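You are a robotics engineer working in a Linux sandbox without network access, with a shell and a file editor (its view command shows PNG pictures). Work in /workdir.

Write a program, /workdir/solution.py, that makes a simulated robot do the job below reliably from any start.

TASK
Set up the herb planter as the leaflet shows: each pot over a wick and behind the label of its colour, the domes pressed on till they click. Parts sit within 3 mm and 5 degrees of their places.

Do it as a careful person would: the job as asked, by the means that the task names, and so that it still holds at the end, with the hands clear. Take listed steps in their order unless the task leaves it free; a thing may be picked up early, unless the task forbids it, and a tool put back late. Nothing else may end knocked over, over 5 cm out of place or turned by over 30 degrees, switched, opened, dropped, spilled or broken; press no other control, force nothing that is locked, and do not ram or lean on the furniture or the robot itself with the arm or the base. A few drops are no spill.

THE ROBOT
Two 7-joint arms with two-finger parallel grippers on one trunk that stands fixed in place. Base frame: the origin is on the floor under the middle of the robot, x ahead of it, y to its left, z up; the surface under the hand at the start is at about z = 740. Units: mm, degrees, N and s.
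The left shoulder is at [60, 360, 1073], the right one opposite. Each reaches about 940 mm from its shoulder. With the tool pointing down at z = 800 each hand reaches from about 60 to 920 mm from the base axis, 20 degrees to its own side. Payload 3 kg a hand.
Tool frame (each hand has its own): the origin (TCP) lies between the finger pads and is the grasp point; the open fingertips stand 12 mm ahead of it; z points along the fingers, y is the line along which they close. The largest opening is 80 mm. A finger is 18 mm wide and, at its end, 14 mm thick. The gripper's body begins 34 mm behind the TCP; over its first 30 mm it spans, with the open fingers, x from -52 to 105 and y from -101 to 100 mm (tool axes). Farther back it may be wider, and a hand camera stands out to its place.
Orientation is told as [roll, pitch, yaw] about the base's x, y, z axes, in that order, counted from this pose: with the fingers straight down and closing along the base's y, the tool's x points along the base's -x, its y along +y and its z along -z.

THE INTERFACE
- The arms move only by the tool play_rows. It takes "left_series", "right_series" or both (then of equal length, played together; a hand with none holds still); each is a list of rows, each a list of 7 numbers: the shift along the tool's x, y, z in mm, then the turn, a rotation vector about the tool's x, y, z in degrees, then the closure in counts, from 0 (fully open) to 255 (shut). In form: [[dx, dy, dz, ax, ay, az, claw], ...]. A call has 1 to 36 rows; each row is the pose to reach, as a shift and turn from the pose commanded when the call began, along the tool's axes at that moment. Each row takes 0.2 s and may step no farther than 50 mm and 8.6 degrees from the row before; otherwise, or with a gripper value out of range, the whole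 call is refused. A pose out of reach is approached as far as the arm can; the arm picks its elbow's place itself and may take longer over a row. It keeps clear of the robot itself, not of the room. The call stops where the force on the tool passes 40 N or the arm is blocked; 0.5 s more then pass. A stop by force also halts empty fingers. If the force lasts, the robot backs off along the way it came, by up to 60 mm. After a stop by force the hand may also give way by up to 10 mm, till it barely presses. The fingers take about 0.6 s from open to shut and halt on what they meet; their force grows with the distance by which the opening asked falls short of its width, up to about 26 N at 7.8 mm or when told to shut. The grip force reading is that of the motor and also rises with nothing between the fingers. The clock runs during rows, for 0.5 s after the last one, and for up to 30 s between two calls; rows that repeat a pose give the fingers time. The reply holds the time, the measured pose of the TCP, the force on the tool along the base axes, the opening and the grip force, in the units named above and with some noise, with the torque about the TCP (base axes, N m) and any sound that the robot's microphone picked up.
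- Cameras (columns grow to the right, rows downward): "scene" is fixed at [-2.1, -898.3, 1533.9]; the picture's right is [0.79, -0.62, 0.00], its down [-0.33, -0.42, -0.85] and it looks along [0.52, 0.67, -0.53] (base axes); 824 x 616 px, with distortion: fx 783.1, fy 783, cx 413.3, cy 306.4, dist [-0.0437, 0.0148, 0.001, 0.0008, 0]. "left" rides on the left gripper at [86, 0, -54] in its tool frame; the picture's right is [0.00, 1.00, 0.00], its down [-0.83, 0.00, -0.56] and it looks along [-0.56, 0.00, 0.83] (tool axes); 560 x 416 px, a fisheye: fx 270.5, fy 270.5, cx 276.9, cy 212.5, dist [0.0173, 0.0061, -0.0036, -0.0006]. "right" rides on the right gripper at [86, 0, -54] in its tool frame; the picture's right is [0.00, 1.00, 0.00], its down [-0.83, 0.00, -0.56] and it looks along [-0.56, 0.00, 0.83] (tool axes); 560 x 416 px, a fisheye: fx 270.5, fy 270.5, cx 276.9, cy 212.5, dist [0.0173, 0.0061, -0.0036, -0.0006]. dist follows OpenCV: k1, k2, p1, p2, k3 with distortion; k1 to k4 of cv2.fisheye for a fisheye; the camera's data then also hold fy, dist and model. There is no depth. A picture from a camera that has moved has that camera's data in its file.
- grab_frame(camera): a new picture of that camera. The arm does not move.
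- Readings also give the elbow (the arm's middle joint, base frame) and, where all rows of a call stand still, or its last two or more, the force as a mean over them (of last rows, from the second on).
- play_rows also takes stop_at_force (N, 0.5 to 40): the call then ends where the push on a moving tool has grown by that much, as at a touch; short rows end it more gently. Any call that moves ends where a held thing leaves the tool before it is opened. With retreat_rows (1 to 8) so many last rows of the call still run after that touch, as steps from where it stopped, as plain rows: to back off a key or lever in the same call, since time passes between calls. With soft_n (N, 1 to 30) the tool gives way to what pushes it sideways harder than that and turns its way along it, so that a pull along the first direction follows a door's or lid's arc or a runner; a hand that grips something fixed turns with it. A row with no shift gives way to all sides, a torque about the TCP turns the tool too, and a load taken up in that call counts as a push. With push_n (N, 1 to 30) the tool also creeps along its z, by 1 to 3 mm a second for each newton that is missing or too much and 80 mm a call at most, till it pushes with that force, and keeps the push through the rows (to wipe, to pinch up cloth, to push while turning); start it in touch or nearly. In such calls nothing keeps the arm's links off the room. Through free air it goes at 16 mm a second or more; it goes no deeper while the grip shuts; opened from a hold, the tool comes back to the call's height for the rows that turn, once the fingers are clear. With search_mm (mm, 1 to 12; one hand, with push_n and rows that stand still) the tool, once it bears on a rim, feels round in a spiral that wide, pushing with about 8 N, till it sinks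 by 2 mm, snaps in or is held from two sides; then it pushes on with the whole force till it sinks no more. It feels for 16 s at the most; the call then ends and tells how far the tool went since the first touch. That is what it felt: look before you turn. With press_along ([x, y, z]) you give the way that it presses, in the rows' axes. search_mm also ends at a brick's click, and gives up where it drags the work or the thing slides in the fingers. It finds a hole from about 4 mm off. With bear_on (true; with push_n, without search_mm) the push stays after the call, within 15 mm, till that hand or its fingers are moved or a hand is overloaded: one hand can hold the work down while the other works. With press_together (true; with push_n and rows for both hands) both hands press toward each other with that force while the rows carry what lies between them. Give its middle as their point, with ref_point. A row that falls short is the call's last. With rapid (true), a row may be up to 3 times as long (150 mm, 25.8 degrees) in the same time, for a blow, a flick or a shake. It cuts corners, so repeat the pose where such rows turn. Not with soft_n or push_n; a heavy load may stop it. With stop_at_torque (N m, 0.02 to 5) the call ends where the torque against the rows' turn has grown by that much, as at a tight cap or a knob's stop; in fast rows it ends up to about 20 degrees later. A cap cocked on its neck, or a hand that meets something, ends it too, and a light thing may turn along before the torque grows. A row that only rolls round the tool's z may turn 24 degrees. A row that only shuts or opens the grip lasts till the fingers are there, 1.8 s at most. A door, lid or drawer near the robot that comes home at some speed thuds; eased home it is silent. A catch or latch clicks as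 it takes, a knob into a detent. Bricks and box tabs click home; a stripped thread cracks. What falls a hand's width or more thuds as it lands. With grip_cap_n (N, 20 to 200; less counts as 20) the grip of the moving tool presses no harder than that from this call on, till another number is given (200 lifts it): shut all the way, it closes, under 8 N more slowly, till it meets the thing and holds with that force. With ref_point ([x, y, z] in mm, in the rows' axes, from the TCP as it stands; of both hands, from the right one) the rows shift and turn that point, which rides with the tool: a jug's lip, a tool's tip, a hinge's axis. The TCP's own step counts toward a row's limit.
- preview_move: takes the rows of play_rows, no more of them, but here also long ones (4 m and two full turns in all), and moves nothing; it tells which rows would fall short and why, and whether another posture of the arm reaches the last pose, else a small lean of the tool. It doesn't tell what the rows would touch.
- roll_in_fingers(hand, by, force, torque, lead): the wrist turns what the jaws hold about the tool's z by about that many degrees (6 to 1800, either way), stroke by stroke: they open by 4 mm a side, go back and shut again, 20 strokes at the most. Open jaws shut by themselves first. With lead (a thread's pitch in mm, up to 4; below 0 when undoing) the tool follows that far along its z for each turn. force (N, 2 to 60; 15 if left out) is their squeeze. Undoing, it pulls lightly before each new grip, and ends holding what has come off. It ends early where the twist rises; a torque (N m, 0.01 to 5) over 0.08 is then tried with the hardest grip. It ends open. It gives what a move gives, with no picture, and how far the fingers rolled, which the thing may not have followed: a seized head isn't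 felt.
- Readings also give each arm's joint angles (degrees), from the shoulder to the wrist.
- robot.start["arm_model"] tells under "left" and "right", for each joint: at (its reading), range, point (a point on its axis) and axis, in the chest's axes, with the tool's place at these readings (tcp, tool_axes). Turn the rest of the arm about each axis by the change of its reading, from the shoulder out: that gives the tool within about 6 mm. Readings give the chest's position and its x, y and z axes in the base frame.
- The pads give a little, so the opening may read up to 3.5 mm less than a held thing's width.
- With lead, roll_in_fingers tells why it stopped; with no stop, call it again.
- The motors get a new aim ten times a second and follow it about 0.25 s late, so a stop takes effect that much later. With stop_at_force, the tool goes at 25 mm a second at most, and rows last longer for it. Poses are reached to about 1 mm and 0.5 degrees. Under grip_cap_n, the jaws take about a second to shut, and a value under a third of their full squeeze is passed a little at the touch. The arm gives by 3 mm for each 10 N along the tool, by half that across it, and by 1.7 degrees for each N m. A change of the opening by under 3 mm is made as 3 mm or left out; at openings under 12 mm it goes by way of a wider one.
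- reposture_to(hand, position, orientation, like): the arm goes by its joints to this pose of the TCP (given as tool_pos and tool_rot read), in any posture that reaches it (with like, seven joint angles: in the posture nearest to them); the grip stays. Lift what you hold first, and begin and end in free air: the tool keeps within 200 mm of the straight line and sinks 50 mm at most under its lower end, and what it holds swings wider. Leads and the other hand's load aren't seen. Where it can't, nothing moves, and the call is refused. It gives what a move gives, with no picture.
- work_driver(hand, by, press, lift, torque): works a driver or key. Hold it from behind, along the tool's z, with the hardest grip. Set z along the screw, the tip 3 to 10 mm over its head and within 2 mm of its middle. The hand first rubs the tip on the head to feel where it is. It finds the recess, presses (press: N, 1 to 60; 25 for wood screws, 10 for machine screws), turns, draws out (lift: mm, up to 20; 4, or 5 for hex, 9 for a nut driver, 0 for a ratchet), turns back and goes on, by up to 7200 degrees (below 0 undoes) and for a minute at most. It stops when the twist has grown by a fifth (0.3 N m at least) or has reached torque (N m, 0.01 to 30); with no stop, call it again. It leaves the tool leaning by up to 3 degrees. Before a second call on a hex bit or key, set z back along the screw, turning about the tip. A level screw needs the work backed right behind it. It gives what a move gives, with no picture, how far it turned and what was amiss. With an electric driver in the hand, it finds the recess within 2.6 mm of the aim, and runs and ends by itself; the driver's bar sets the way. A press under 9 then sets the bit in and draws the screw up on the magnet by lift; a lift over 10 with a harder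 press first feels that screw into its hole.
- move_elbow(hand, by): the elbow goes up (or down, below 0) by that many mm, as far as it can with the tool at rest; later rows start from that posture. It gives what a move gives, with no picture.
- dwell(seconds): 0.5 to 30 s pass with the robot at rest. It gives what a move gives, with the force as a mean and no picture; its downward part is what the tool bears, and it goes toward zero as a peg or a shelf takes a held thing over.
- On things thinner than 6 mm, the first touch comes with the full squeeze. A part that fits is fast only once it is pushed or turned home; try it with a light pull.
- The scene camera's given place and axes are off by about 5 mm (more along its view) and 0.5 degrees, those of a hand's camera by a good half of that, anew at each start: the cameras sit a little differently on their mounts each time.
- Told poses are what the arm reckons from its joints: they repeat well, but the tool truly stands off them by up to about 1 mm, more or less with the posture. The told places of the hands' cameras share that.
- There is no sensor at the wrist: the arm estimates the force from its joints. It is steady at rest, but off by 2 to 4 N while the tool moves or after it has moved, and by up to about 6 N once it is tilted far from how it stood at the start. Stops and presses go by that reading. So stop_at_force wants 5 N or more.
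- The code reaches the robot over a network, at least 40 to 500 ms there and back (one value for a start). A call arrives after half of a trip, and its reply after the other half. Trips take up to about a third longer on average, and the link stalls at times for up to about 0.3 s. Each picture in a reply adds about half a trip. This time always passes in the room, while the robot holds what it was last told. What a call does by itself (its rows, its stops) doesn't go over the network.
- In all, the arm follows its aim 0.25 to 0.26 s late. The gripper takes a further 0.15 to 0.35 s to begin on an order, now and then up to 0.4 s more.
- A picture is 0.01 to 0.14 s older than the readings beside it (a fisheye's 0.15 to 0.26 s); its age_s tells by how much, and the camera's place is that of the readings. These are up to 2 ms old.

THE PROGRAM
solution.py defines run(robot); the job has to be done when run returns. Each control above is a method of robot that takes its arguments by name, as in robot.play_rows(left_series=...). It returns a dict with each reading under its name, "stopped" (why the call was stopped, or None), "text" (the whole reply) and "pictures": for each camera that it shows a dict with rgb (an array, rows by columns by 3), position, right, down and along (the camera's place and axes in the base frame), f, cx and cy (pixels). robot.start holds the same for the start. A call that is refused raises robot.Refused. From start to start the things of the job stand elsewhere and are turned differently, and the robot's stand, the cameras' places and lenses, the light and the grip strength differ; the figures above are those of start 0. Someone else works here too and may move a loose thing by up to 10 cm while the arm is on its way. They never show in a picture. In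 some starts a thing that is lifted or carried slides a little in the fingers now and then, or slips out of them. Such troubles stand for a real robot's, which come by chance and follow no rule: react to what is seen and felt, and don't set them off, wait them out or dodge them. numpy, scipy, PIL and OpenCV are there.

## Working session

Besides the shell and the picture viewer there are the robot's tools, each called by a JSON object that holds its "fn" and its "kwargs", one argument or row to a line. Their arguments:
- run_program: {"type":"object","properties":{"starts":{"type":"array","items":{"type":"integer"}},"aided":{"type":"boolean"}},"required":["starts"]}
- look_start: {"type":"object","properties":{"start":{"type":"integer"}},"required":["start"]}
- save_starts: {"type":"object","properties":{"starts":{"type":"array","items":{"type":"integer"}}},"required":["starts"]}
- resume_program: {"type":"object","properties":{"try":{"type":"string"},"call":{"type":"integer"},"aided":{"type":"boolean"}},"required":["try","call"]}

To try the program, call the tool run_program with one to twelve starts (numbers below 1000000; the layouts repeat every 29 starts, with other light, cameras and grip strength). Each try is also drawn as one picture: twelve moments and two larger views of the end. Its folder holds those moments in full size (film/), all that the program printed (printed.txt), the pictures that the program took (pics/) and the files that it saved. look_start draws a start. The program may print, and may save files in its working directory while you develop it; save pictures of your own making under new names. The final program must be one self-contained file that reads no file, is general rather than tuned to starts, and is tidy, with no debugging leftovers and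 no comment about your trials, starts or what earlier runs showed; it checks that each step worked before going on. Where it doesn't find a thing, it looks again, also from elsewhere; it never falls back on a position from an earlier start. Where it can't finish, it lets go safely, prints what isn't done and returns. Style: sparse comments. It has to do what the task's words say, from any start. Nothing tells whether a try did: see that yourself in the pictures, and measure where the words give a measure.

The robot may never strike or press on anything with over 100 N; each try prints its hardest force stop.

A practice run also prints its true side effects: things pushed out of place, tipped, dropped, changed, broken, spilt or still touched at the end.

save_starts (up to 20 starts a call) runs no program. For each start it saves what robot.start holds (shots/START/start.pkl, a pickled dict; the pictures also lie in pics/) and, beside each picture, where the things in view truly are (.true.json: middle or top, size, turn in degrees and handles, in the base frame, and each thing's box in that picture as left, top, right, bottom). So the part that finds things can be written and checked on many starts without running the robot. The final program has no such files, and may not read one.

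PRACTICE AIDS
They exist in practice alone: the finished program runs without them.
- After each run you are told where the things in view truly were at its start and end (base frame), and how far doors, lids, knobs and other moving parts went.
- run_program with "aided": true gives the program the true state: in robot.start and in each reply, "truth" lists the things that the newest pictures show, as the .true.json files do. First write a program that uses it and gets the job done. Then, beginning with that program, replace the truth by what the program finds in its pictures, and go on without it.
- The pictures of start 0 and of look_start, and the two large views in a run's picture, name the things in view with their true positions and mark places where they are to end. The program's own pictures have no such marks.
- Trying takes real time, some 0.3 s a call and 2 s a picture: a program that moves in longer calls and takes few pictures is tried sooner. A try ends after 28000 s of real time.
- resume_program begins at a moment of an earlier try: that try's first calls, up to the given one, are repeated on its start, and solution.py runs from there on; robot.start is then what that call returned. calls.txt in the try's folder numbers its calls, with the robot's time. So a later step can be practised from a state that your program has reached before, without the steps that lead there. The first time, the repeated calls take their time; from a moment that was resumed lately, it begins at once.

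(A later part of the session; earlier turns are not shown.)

View /workdir/pics/m0.png

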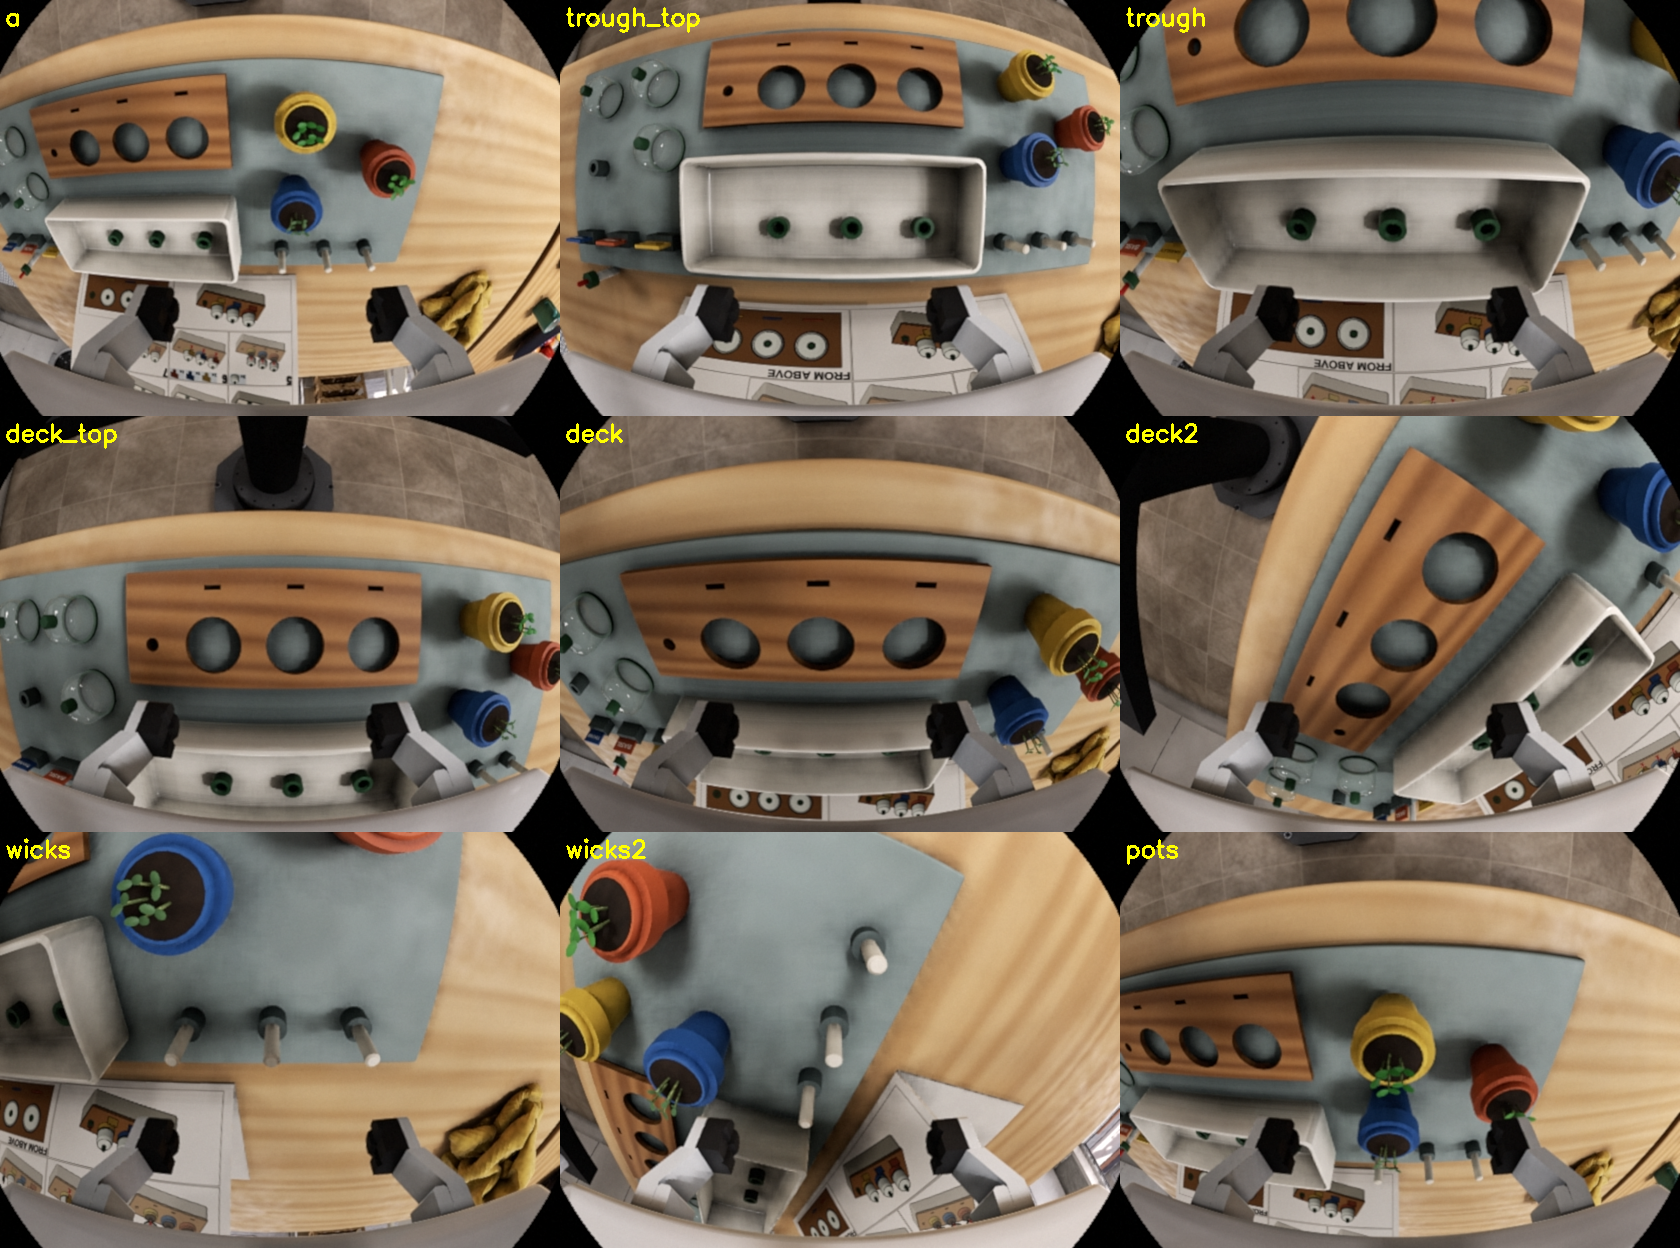

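View /workdir/pics/m1.png

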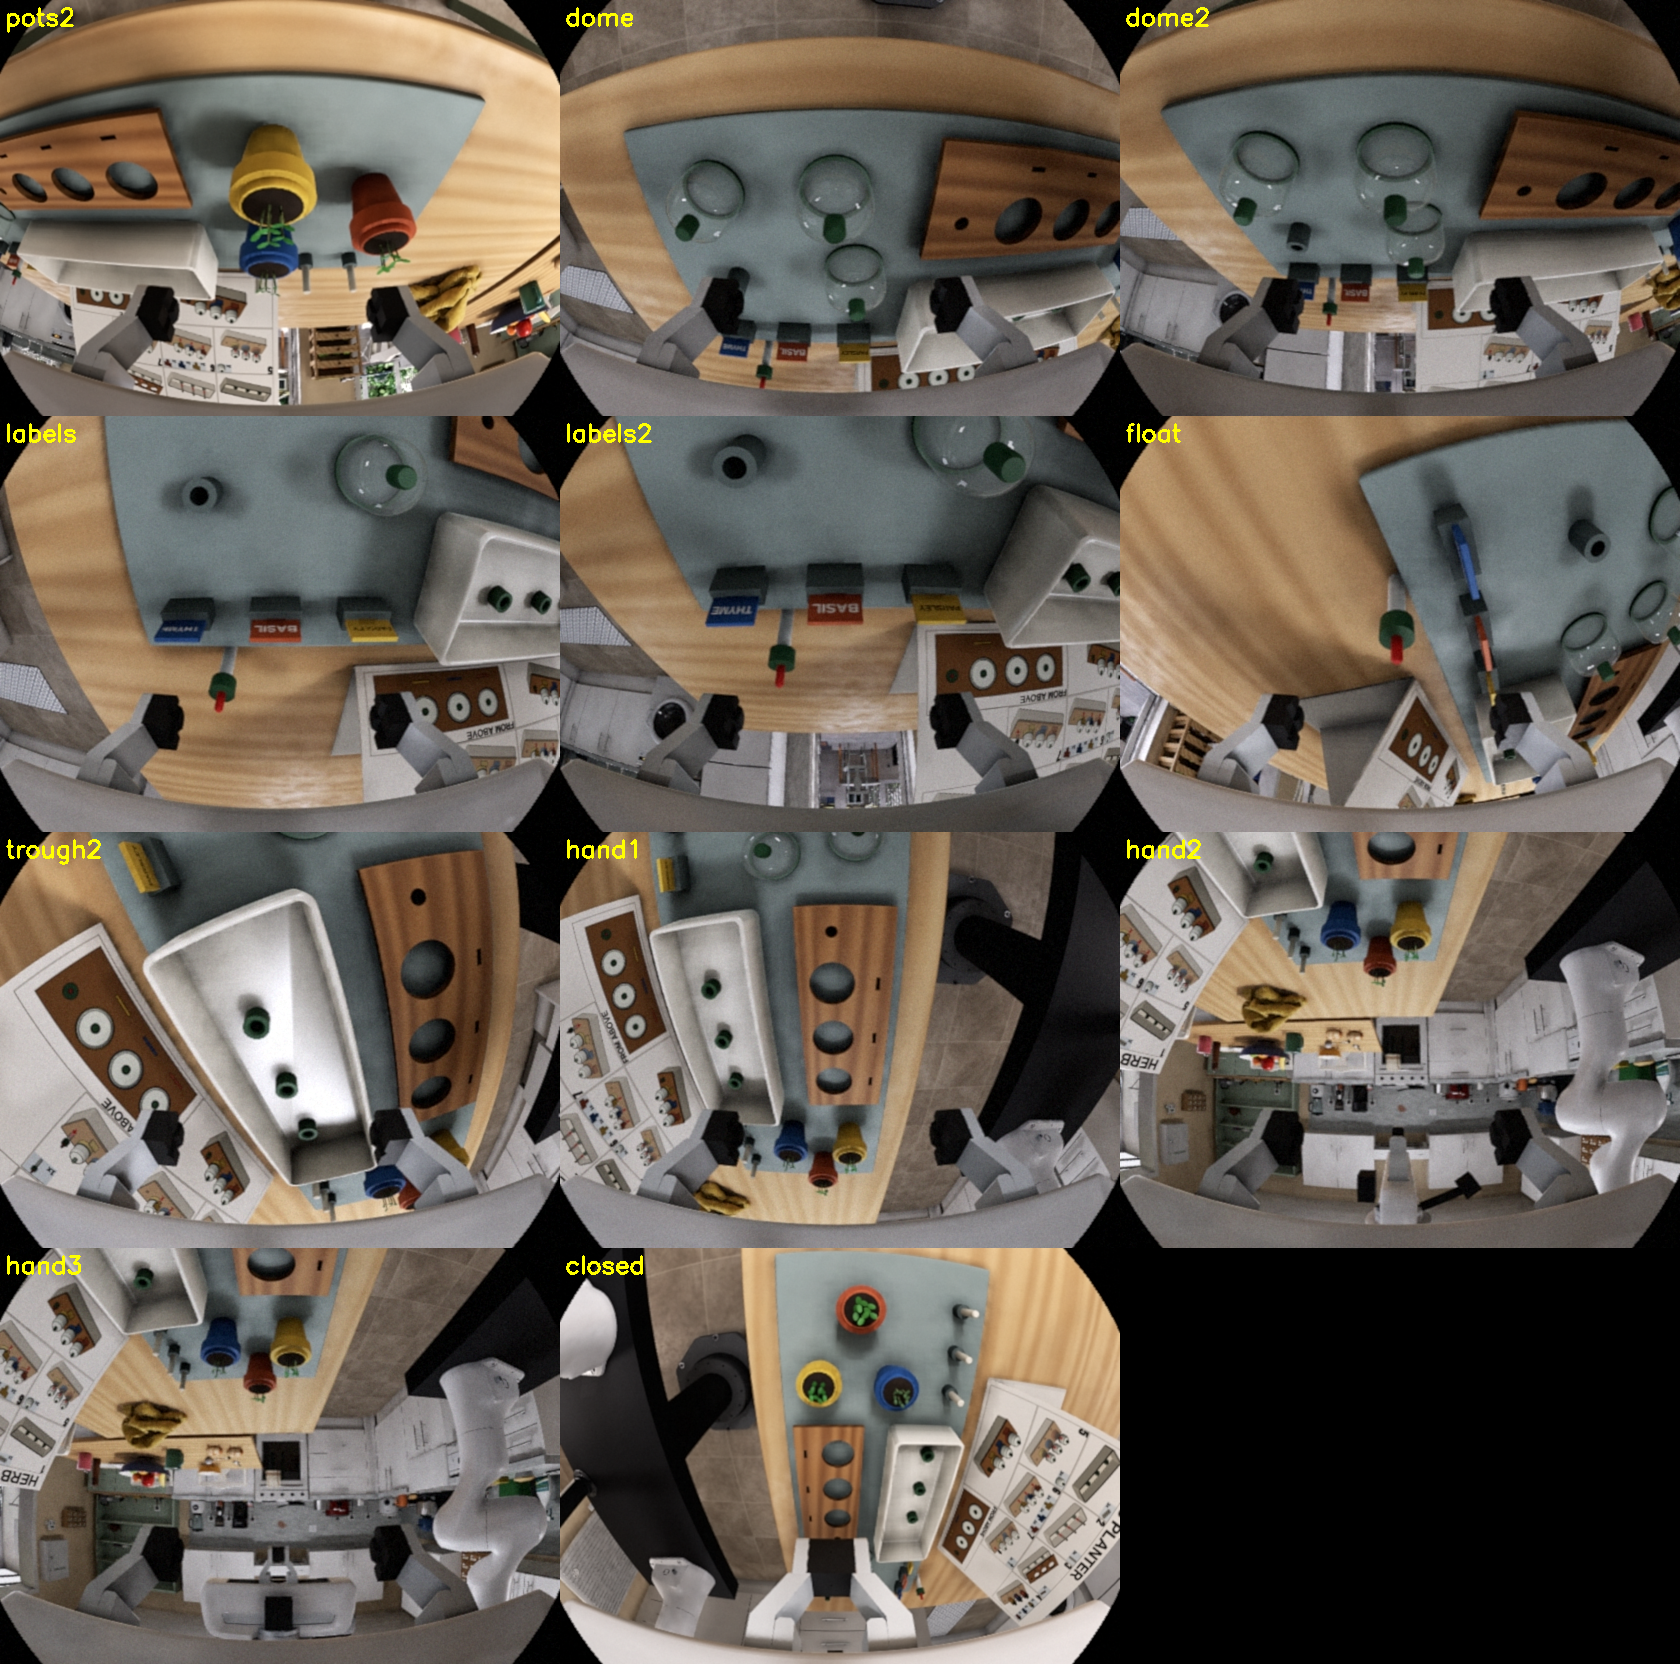

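```bash
cd /workdir; python3 -c "
import cv2,numpy as np
a=cv2.imread('runs/003_start5/pics/048_scene.png');b=cv2.imread('runs/003_start5/pics/053_scene.png')
c=cv2.imread('pics/e_hand2.png')[300:416,200:400];d=cv2.imread('pics/e_hand3.png')[280:416,180:380]
top=np.hstack([a,b])
c=cv2.resize(c,(824,478),interpolation=cv2.INTER_CUBIC);d=cv2.resize(d[:116],(824,478),interpolation=cv2.INTER_CUBIC)
cv2.imwrite('pics/a.png',np.vstack([top,np.hstack([c,d])]))
"
```

```text
(no output)
```

View /workdir/pics/a.png

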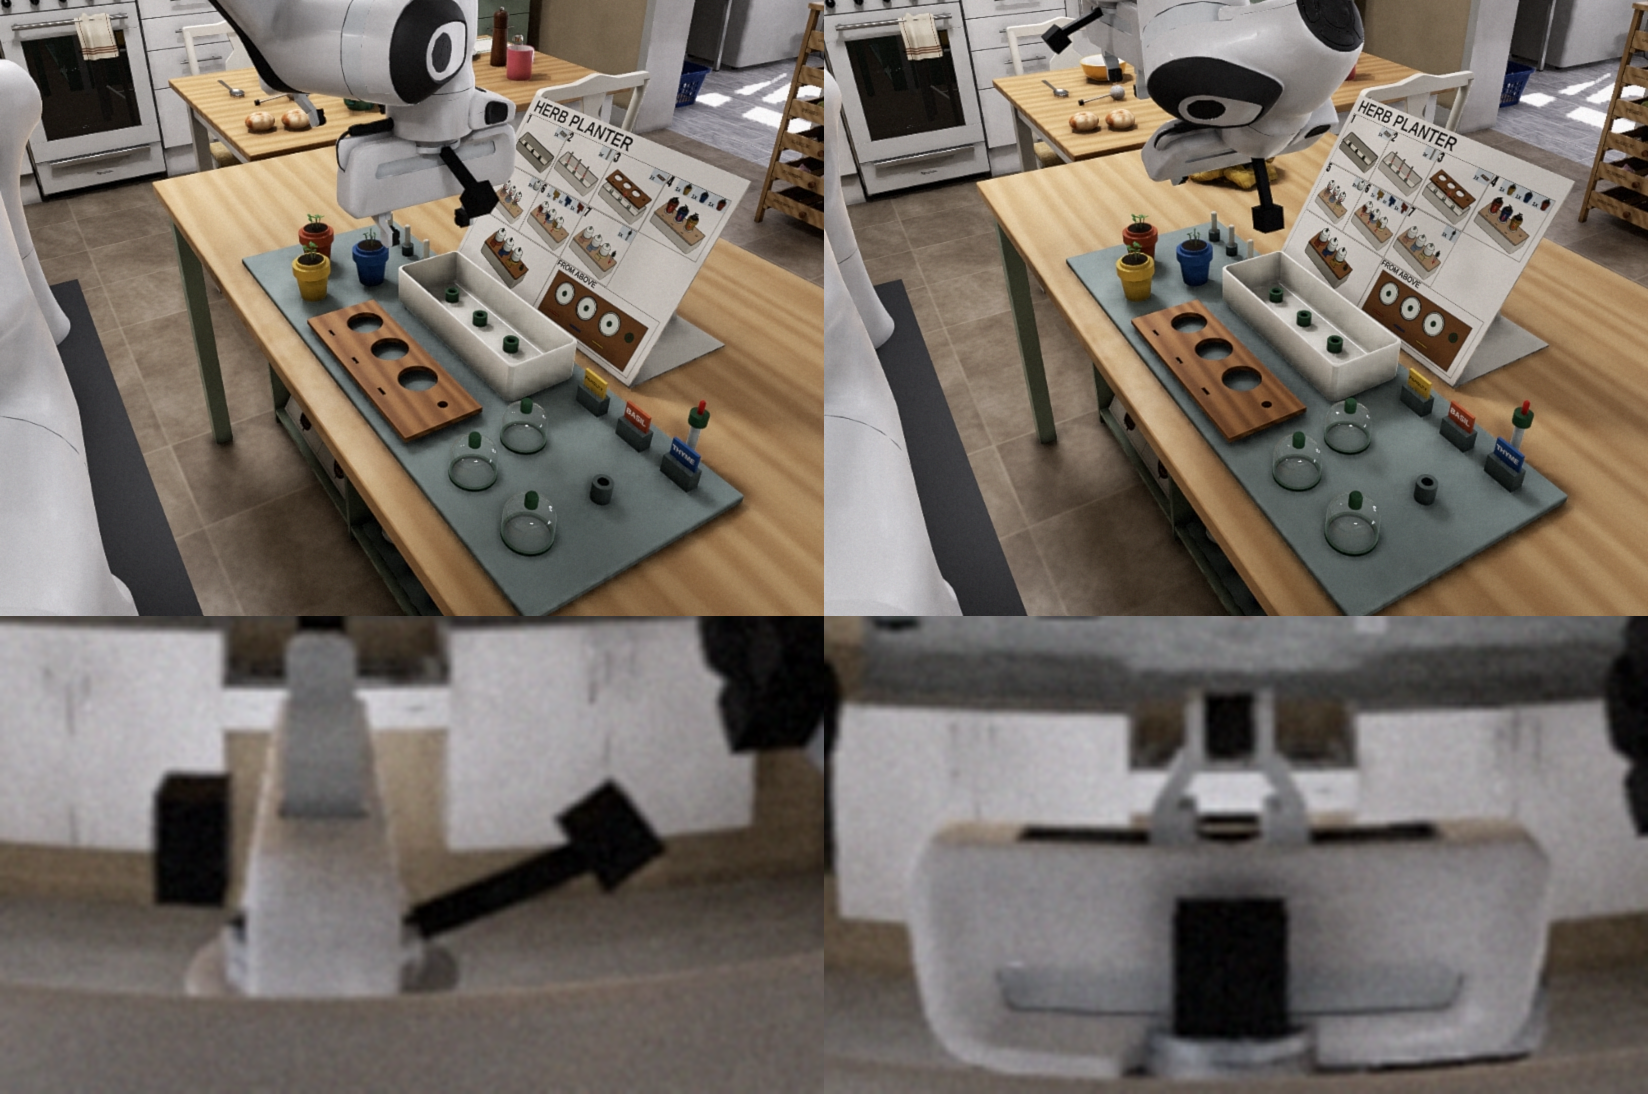

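View /workdir/runs/003_start5/film.png

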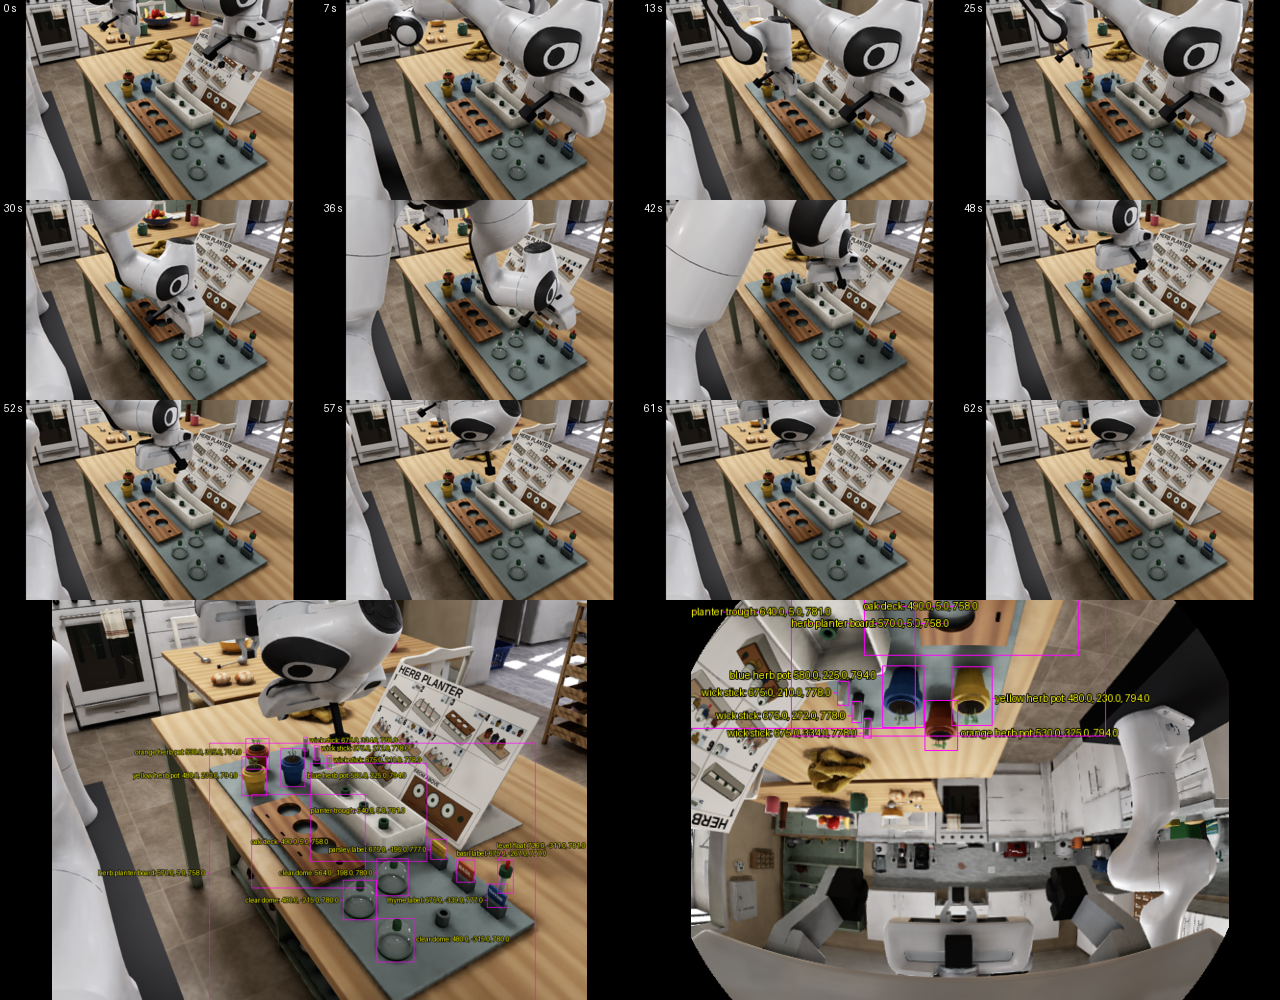

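```bash
cd /workdir; grep -h -o '{"name": "herb planter leaflet"[^}]*}' shots/*/pics/*.true.json | head; cat > dev/cam.py <<'EOF'
import numpy as np, cv2, pickle
def proj(c,P):
    P=np.asarray(P,float)
    M=np.array([c['right'],c['down'],c['along']])
    q=(P-c['position'])@M.T
    k=c['dist']
    if c['model']=='fisheye':
        r=np.hypot(q[...,0],q[...,1])+1e-9
        t=np.arctan2(r,q[...,2]); t2=t*t
        s=t*(1+t2*(k[0]+t2*(k[1]+t2*(k[2]+t2*k[3]))))/r
        x,y=q[...,0]*s,q[...,1]*s
    else:
        a,b=q[...,0]/q[...,2],q[...,1]/q[...,2]; r2=a*a+b*b
        s=1+r2*(k[0]+r2*(k[1]+r2*k[4]))
        x=a*s+2*k[2]*a*b+k[3]*(r2+2*a*a); y=b*s+k[2]*(r2+2*b*b)+2*k[3]*a*b
    return np.stack([c['f']*x+c['cx'],c['fy']*y+c['cy']],-1)
def plane(c,o,u,v,ur,vr,res,grid=10):
    us=np.arange(ur[0],ur[1],res);vs=np.arange(vr[0],vr[1],res)
    P=np.array(o,float)+us[None,:,None]*np.array(u,float)+vs[:,None,None]*np.array(v,float)
    m=proj(c,P).astype(np.float32)
    im=cv2.remap(c['rgb'][...,::-1].copy(),m[...,0],m[...,1],cv2.INTER_CUBIC)
    if grid:
        for a in range(int(np.ceil(ur[0]/grid))*grid,int(ur[1]),grid):
            x=int((a-ur[0])/res); cv2.line(im,(x,0),(x,8),(0,255,255)); 
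            if a%(2*grid)==0: cv2.putText(im,str(a),(x-8,20),0,0.35,(0,255,255))
            for b in range(int(np.ceil(vr[0]/grid))*grid,int(vr[1]),grid):
                y=int((b-vr[0])/res); im[y,x]=(255,0,255); im[y,min(x+1,im.shape[1]-1)]=(255,0,255)
        for b in range(int(np.ceil(vr[0]/grid))*grid,int(vr[1]),grid):
            y=int((b-vr[0])/res); cv2.line(im,(0,y),(8,y),(0,255,255)); cv2.putText(im,str(b),(10,y+4),0,0.35,(0,255,255))
    return im
EOF
python3 -c "
import sys; sys.path.insert(0,'dev')
from cam import *
L={t:r['pictures'][h] for t,h,r in pickle.load(open('runs/003_start5/log.pkl','rb'))}
a=plane(L['deck_top'],[490,5,766],[0,1,0],[1,0,0],(-160,160),(-70,70),0.25)
b=plane(L['trough_top'],[640,5,811],[0,1,0],[1,0,0],(-160,160),(-70,70),0.25)
c=plane(L['trough_top'],[640,5,770],[0,1,0],[1,0,0],(-160,160),(-20,40),0.25)
cv2.imwrite('pics/a.png',np.vstack([a,b,c]))
"
```

```text
{"name": "herb planter leaflet", "centre": [815.0, 8.0, 873.0], "size": [420.0, 193.0, 265.0], "yaw": -88.0, "tilt": 0, "foot_top_z": [740.0, 1005.0], "box": [10, 178, 250, 372]}
{"name": "herb planter leaflet", "centre": [815.0, 8.0, 873.0], "size": [420.0, 193.0, 265.0], "yaw": -88.0, "tilt": 0, "foot_top_z": [740.0, 1005.0], "box": [263, 172, 566, 414]}
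{"name": "herb planter leaflet", "centre": [815.0, 8.0, 873.0], "size": [420.0, 193.0, 265.0], "yaw": -88.0, "tilt": 0, "foot_top_z": [740.0, 1005.0], "box": [506, 165, 806, 451]}
```

View /workdir/pics/a.png

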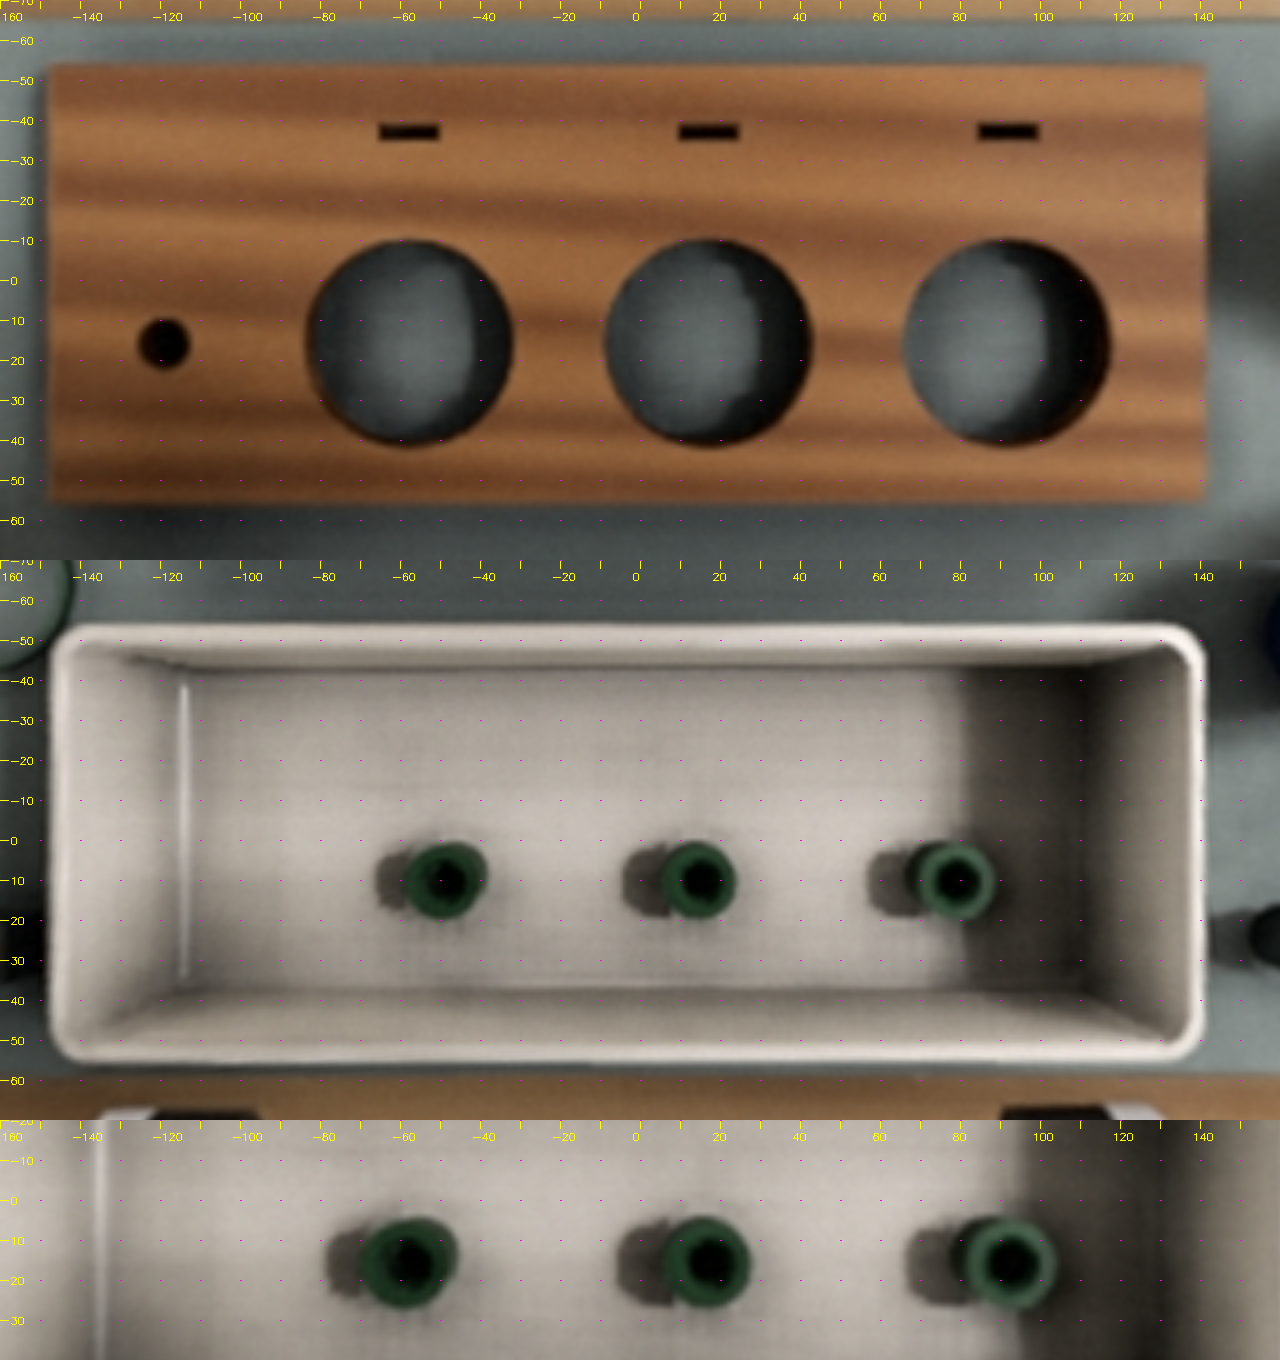

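```bash
cd /workdir; cat > dev/calib0.py <<'EOF'
import sys; sys.path.insert(0,'dev')
from cam import *
from scipy.spatial.transform import Rotation as Rot
from scipy.optimize import least_squares
from scipy.ndimage import map_coordinates, gaussian_filter1d
LOG=pickle.load(open('runs/003_start5/log.pkl','rb'))
L={t:r['pictures'][h] for t,h,r in LOG}
def corr(c,x):
    M=np.array([c['right'],c['down'],c['along']]).T
    d=dict(c); M2=M@Rot.from_rotvec(x[3:6],degrees=True).as_matrix()
    d['position']=c['position']+M@x[:3]; d['right'],d['down'],d['along']=M2.T
    return d
def circ(c,r,n=40):
    a=np.arange(n)*2*np.pi/n; u=np.stack([np.cos(a),np.sin(a),0*a],1)
    return np.array(c)+r*u,u
def line(a,b,nrm,n):
    t=(np.arange(n)+.5)/n
    return np.array(a)+t[:,None]*(np.array(b)-a),np.tile(nrm,(n,1)).astype(float)
names=['hx','hy0','hy1','hy2','hr','fx','fy','fr','sx','sl','sw','L','W','sz','sr','TL','TW']
g0=np.array([15,-55,20,95,26,15,-116,6.5,-38,7.5,2,145,55,770,5.5,145,55.])
def model(g):
    G=dict(zip(names,g)); out=[]
    D=np.array([490,5,765.5]);T=np.array([640,5,0])
    for k in range(3):
        y=G['hy%d'%k]
        out.append(circ(D+[G['hx'],y,0],G['hr']))
        for s in(-1,1):
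            out.append(line(D+[G['sx']+s*G['sw'],y-5,0],D+[G['sx']+s*G['sw'],y+5,0],[s,0,0],5))
            out.append(line(D+[G['sx']-.5,y+s*G['sl'],0],D+[G['sx']+.5,y+s*G['sl'],0],[0,s,0],2))
        out.append(circ(T+[G['hx'],y,G['sz']],G['sr'],16))
    out.append(circ(D+[G['fx'],G['fy'],0],G['fr'],16))
    for s in(-1,1):
        out.append(line(D+[s*G['W'],-140,0],D+[s*G['W'],140,0],[s,0,0],40))
        out.append(line(D+[-50,s*G['L'],0],D+[50,s*G['L'],0],[0,s,0],16))
    return np.vstack([o[0] for o in out]),np.vstack([o[1] for o in out])
def measure(c,P,N,reach):
    p=proj(c,P); t=np.cross(N,[0,0,1]); tt=proj(c,P+.1*t)-p; n=np.stack([tt[:,1],-tt[:,0]],1); n/=np.linalg.norm(n,axis=1)[:,None]
    n*=np.sign(((proj(c,P+.1*N)-p)*n).sum(1))[:,None]
    s=np.arange(-reach-1,reach+1.01,.25)
    q=p[:,None]+s[None,:,None]*n[:,None]
    im=c['rgb'].astype(np.float32)
    v=cv2.remap(im,q[...,0].astype(np.float32),q[...,1].astype(np.float32),cv2.INTER_CUBIC)
    g=np.linalg.norm(gaussian_filter1d(v,2.5,axis=1,order=1,mode='nearest'),axis=2)*4
    i=g[:,4:-4].argmax(1)+4; r=np.arange(len(i))
    a,b,cc=g[r,i-1],g[r,i],g[r,i+1]
    off=s[i]+.25*np.clip(.5*(a-cc)/(a-2*b+cc-1e-9),-1,1)
    ok=(b>8)&(np.abs(off)<reach-.1)&(p[:,0]>10)&(p[:,0]<550)&(p[:,1]>5)&(p[:,1]<280)
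    return p+off[:,None]*n,n,ok
def run(views,free):
    x=np.zeros(6);g=g0.copy()
    for reach in(6,4,3,2,2):
        P,N=model(g)
        ms=[measure(corr(L[v],x),P,N,reach) for v in views]
        def res(z):
            P,_=model(z[6:] if free and reach<4 else g)
            return np.concatenate([(((proj(corr(L[v],z[:6]),P)-q)*n).sum(1))[ok] for v,(q,n,ok) in zip(views,ms)]+[(z[6:]-g0)*.01])
        s=least_squares(res,np.r_[x,g],loss='cauchy',f_scale=.3)
        x,g=s.x[:6],s.x[6:]
    print(x.round(2),dict(zip(names,g.round(2).tolist())),np.median(np.abs(s.fun)))
    return x,g
if __name__=='__main__':
    xl,g=run(['a','trough_top','trough','deck_top','deck','deck2','pots'],True)
    run(['trough_top','deck2'],False)
    run(['deck_top','deck'],False)
    xr,g=run(['trough2','hand1','dome','dome2'],False)
    pickle.dump((xl,xr),open('dev/x5.pkl','wb'))
EOF
python3 dev/calib0.py
```

```text
[ 1.05 -1.79 -0.62 -0.13  0.29  0.14] {'hx': 15.09, 'hy0': -55.61, 'hy1': 19.41, 'hy2': 94.47, 'hr': 26.3, 'fx': 14.91, 'fy': -116.6, 'fr': 6.13, 'sx': -37.91, 'sl': 7.5, 'sw': 2.17, 'L': 144.65, 'W': 54.91, 'sz': 770.87, 'sr': 5.38, 'TL': 145.0, 'TW': 55.0} 0.26459285025764984
[-0.01 -2.65 -0.22 -0.29  0.54  0.27] {'hx': 15.0, 'hy0': -55.0, 'hy1': 20.0, 'hy2': 95.0, 'hr': 26.0, 'fx': 15.0, 'fy': -116.0, 'fr': 6.5, 'sx': -38.0, 'sl': 7.5, 'sw': 2.0, 'L': 145.0, 'W': 55.0, 'sz': 770.0, 'sr': 5.5, 'TL': 145.0, 'TW': 55.0} 0.23220036823686122
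[ 1.73 -3.34 -0.05 -0.52  0.28  0.07] {'hx': 15.0, 'hy0': -55.0, 'hy1': 20.0, 'hy2': 95.0, 'hr': 26.0, 'fx': 15.0, 'fy': -116.0, 'fr': 6.5, 'sx': -38.0, 'sl': 7.5, 'sw': 2.0, 'L': 145.0, 'W': 55.0, 'sz': 770.0, 'sr': 5.5, 'TL': 145.0, 'TW': 55.0} 0.22236075513635395
[ 1.25  1.9  -1.88 -0.4  -0.25  0.44] {'hx': 15.0, 'hy0': -55.0, 'hy1': 20.0, 'hy2': 95.0, 'hr': 26.0, 'fx': 15.0, 'fy': -116.0, 'fr': 6.5, 'sx': -38.0, 'sl': 7.5, 'sw': 2.0, 'L': 145.0, 'W': 55.0, 'sz': 770.0, 'sr': 5.5, 'TL': 145.0, 'TW': 55.0} 0.2370286619903647
```

```bash
cd /workdir; cat > dev/prof.py <<'EOF'
import sys; sys.path.insert(0,'dev')
from calib0 import *
xl,xr=pickle.load(open('dev/x5.pkl','rb'))
def side(v,x,o,w,zr,res=.15):
    c=corr(L[v],x); d=np.array(o,float)-c['position']; d[2]=0; d/=np.linalg.norm(d)
    return plane(c,[o[0],o[1],0],[-d[1],d[0],0],[0,0,-1],(-w,w),(-zr[1],-zr[0]),res,grid=5)
a=side('pots2',xl,(480,230,0),40,(730,850))
b=side('dome2',xr,(480,-215,0),40,(730,850))
c=side('labels2',xr,(726,-311,0),20,(730,850))
d=side('wicks2',xl,(675,210,0),20,(730,850))
cv2.imwrite('pics/a.png',np.hstack([a,b,c,d]))
EOF
python3 dev/prof.py
```

```text
(no output)
```

View /workdir/pics/a.png

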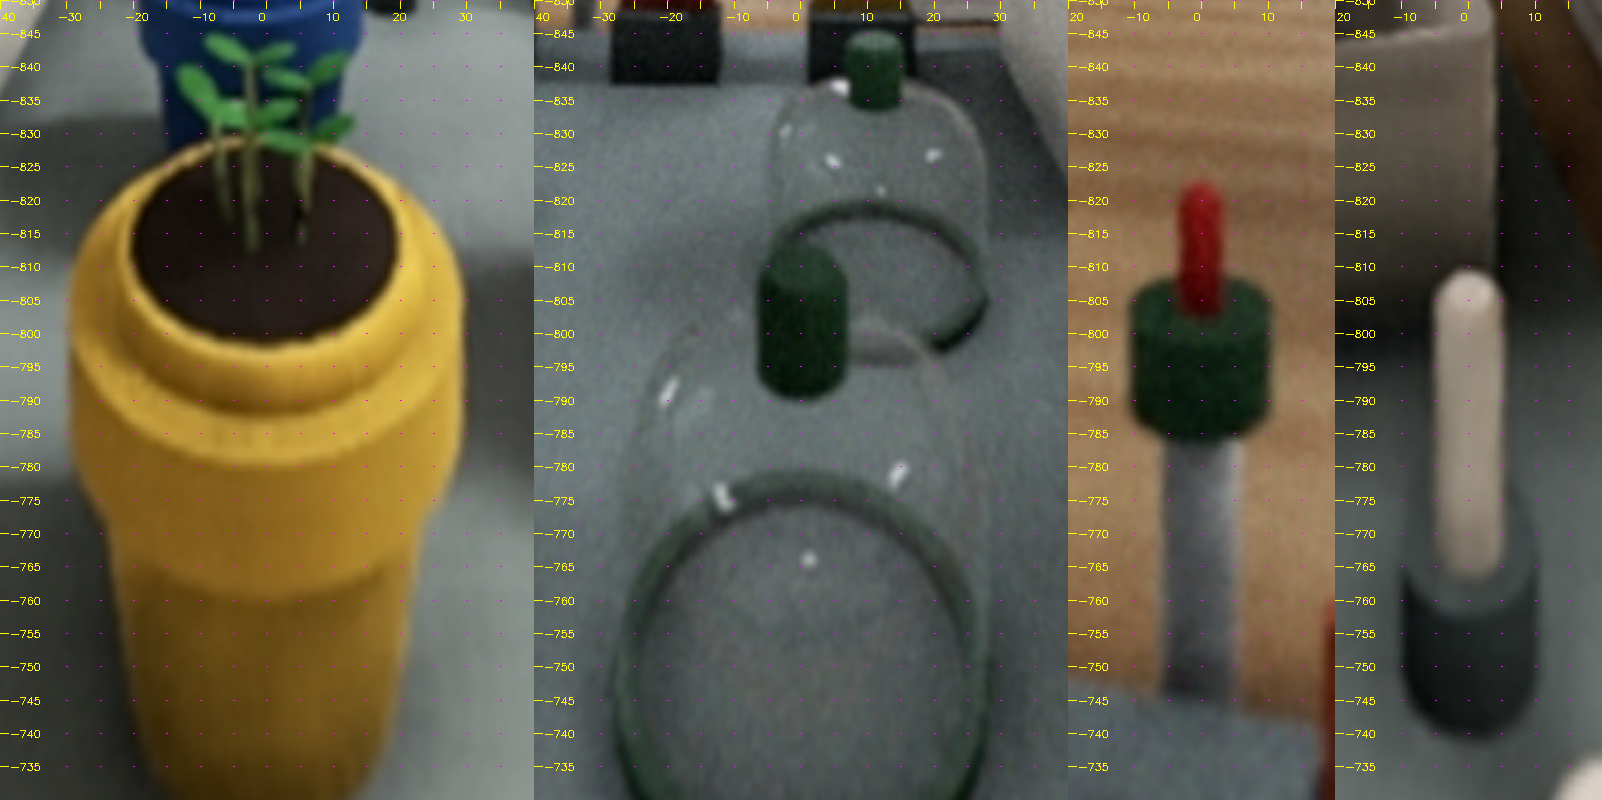

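```bash
cd /workdir; cat > dev/prof.py <<'EOF'
import sys; sys.path.insert(0,'dev')
from calib0 import *
xl,xr=pickle.load(open('dev/x5.pkl','rb'))
def ov(v,x,o,rings,half=60,S=5,pts=None):
    c=corr(L[v],x); p=proj(c,np.array([o[0],o[1],o[2]])).round().astype(int)
    im=cv2.copyMakeBorder(c['rgb'][...,::-1],100,100,100,100,0)[p[1]+100-half:p[1]+100+half,p[0]+100-half:p[0]+100+half]
    im=(255*(im/255.)**.7).astype(np.uint8)
    im=cv2.resize(im,(400,400),interpolation=cv2.INTER_CUBIC); S=200/half
    P=[circ([o[0],o[1],z],r,36)[0] for r,z in rings]
    if pts is not None: P.append(pts)
    for q in proj(c,np.vstack(P)):
        q=(q-p+half+.5)*S-.5; cv2.circle(im,(int(round(q[0])),int(round(q[1]))),1,(255,0,255),-1)
    return im
pot=[(22,815),(20,814),(22,805),(29,805),(29,791),(20,751)]
dome=[(6.5,810),(6.5,796),(27.5,751),(27.5,754)]
fl=[(6,740),(11,790),(11,804),(3.3,820)]
wk=[(5,806),(10,767),(10,751)]
so=[(11,770),(5.5,770),(11,755)]
def box(c,s):
    P=[]
    for a in range(3):
        for i in(-1,1):
            for j in(-1,1):
                t=np.linspace(-1,1,8); q=np.zeros((8,3)); q[:,a]=t; q[:,(a+1)%3]=i; q[:,(a+2)%3]=j; P.append(np.array(c)+q*np.array(s)/2)
    return np.vstack(P)
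lb=np.vstack([box([675,-267,788],[4,36,24]),box([675,-267,763.5],[16,40,25])])
lb2=np.vstack([box([675,-339,788],[4,36,24]),box([675,-339,763.5],[16,40,25])])
ims=[ov('pots2',xl,(480,230,795),pot),ov('wicks',xl,(580,225,800),pot,80),ov('wicks2',xl,(580,225,800),pot),ov('dome2',xr,(480,-215,780),dome),
 ov('labels',xr,(564,-198,780),dome),ov('labels2',xr,(726,-311,790),fl,45),ov('float',xr,(726,-311,790),fl,55),ov('wicks2',xl,(675,272,780),wk,40),
 ov('trough',xl,(655,25,765),so,25),ov('labels2',xr,(675,-267,780),[],40,pts=lb),ov('float',xr,(675,-339,780),[],60,pts=lb2),ov('labels',xr,(575,-315,770),[(12,776),(6.5,776),(12,751)],30)]
cv2.imwrite('pics/a.png',np.vstack([np.hstack(ims[i*4:i*4+4]) for i in range(3)]))
EOF
python3 dev/prof.py
```

```text
(no output)
```

View /workdir/pics/a.png

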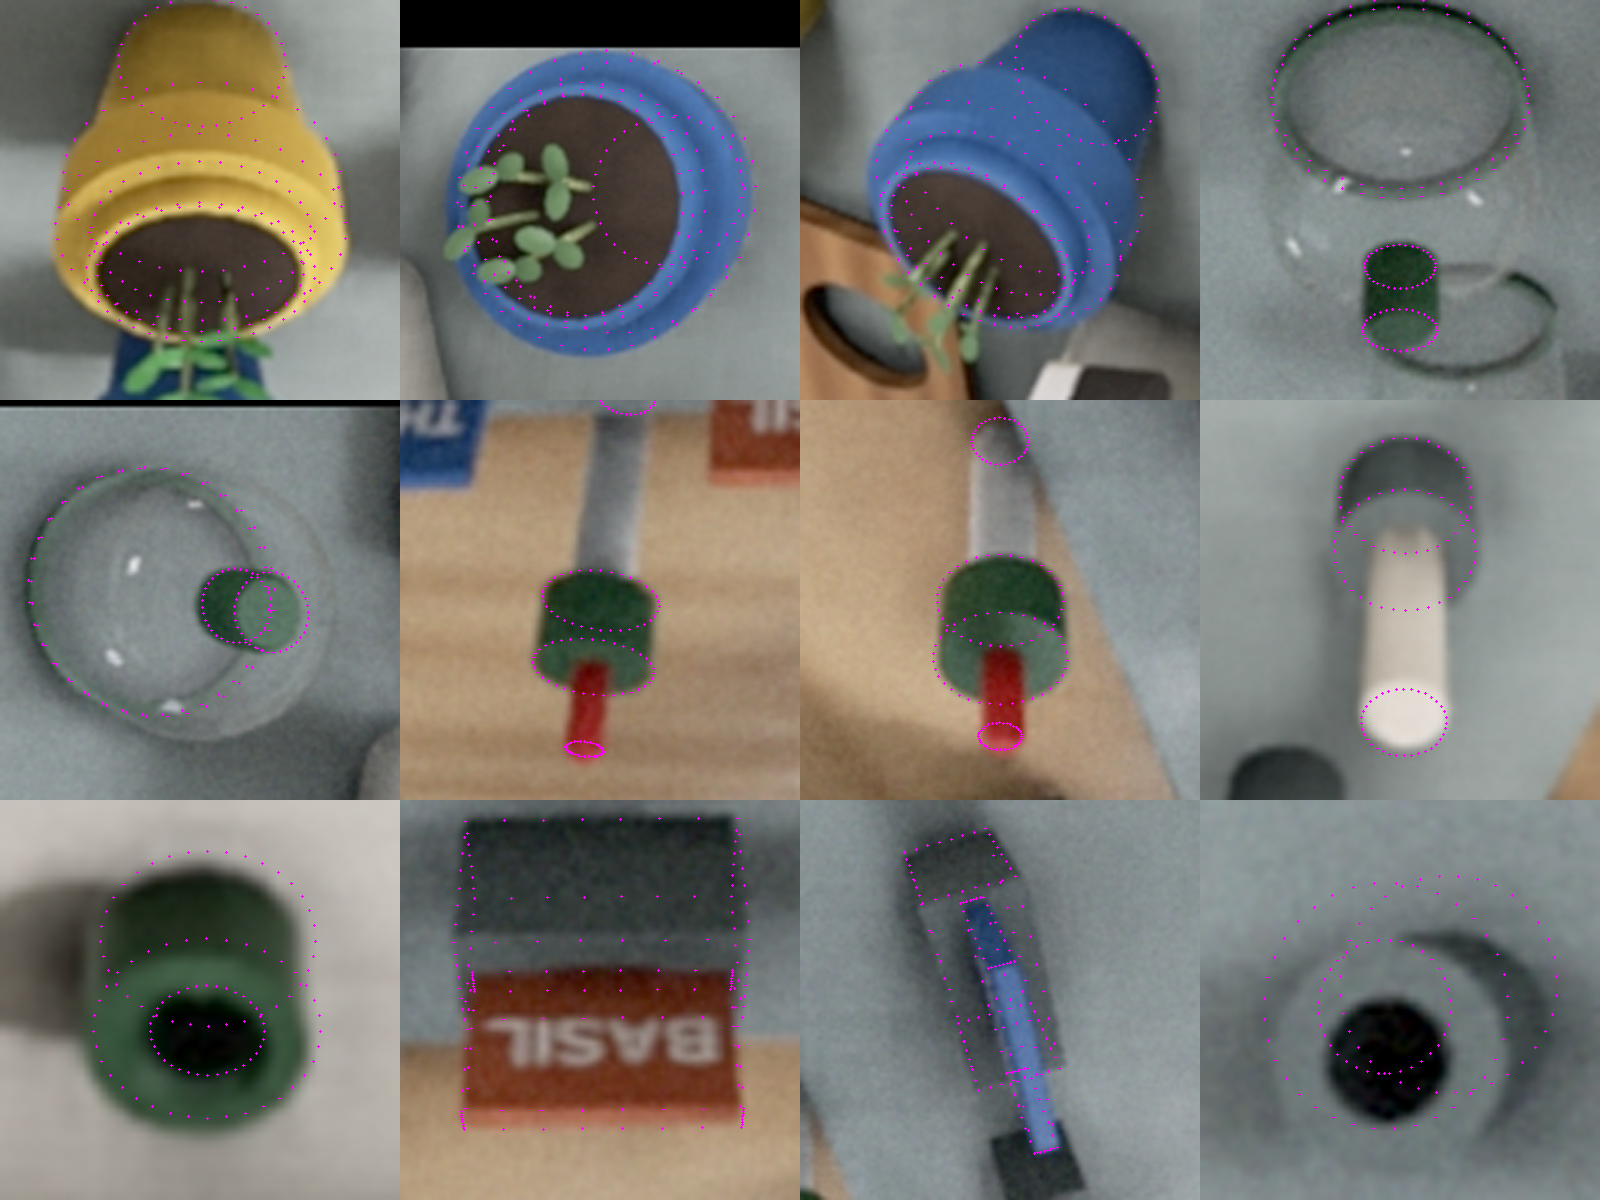

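```bash
cd /workdir; cat > dev/prof2.py <<'EOF'
import sys; sys.path.insert(0,'dev')
from calib0 import *
xl,xr=pickle.load(open('dev/x5.pkl','rb'))
a=plane(corr(L['hand2'],xr),[500,250,1080],[-1,0,0],[0,0,-1],(-70,120),(-130,25),.25)
b=plane(corr(L['hand3'],xr),[500,250,1080],[1,0,0],[0,0,-1],(-110,110),(-130,25),.25)
cv2.imwrite('pics/a.png',(255*(np.hstack([a,b])/255.)**.7).astype(np.uint8))
EOF
python3 dev/prof2.py
```

```text
(no output)
```

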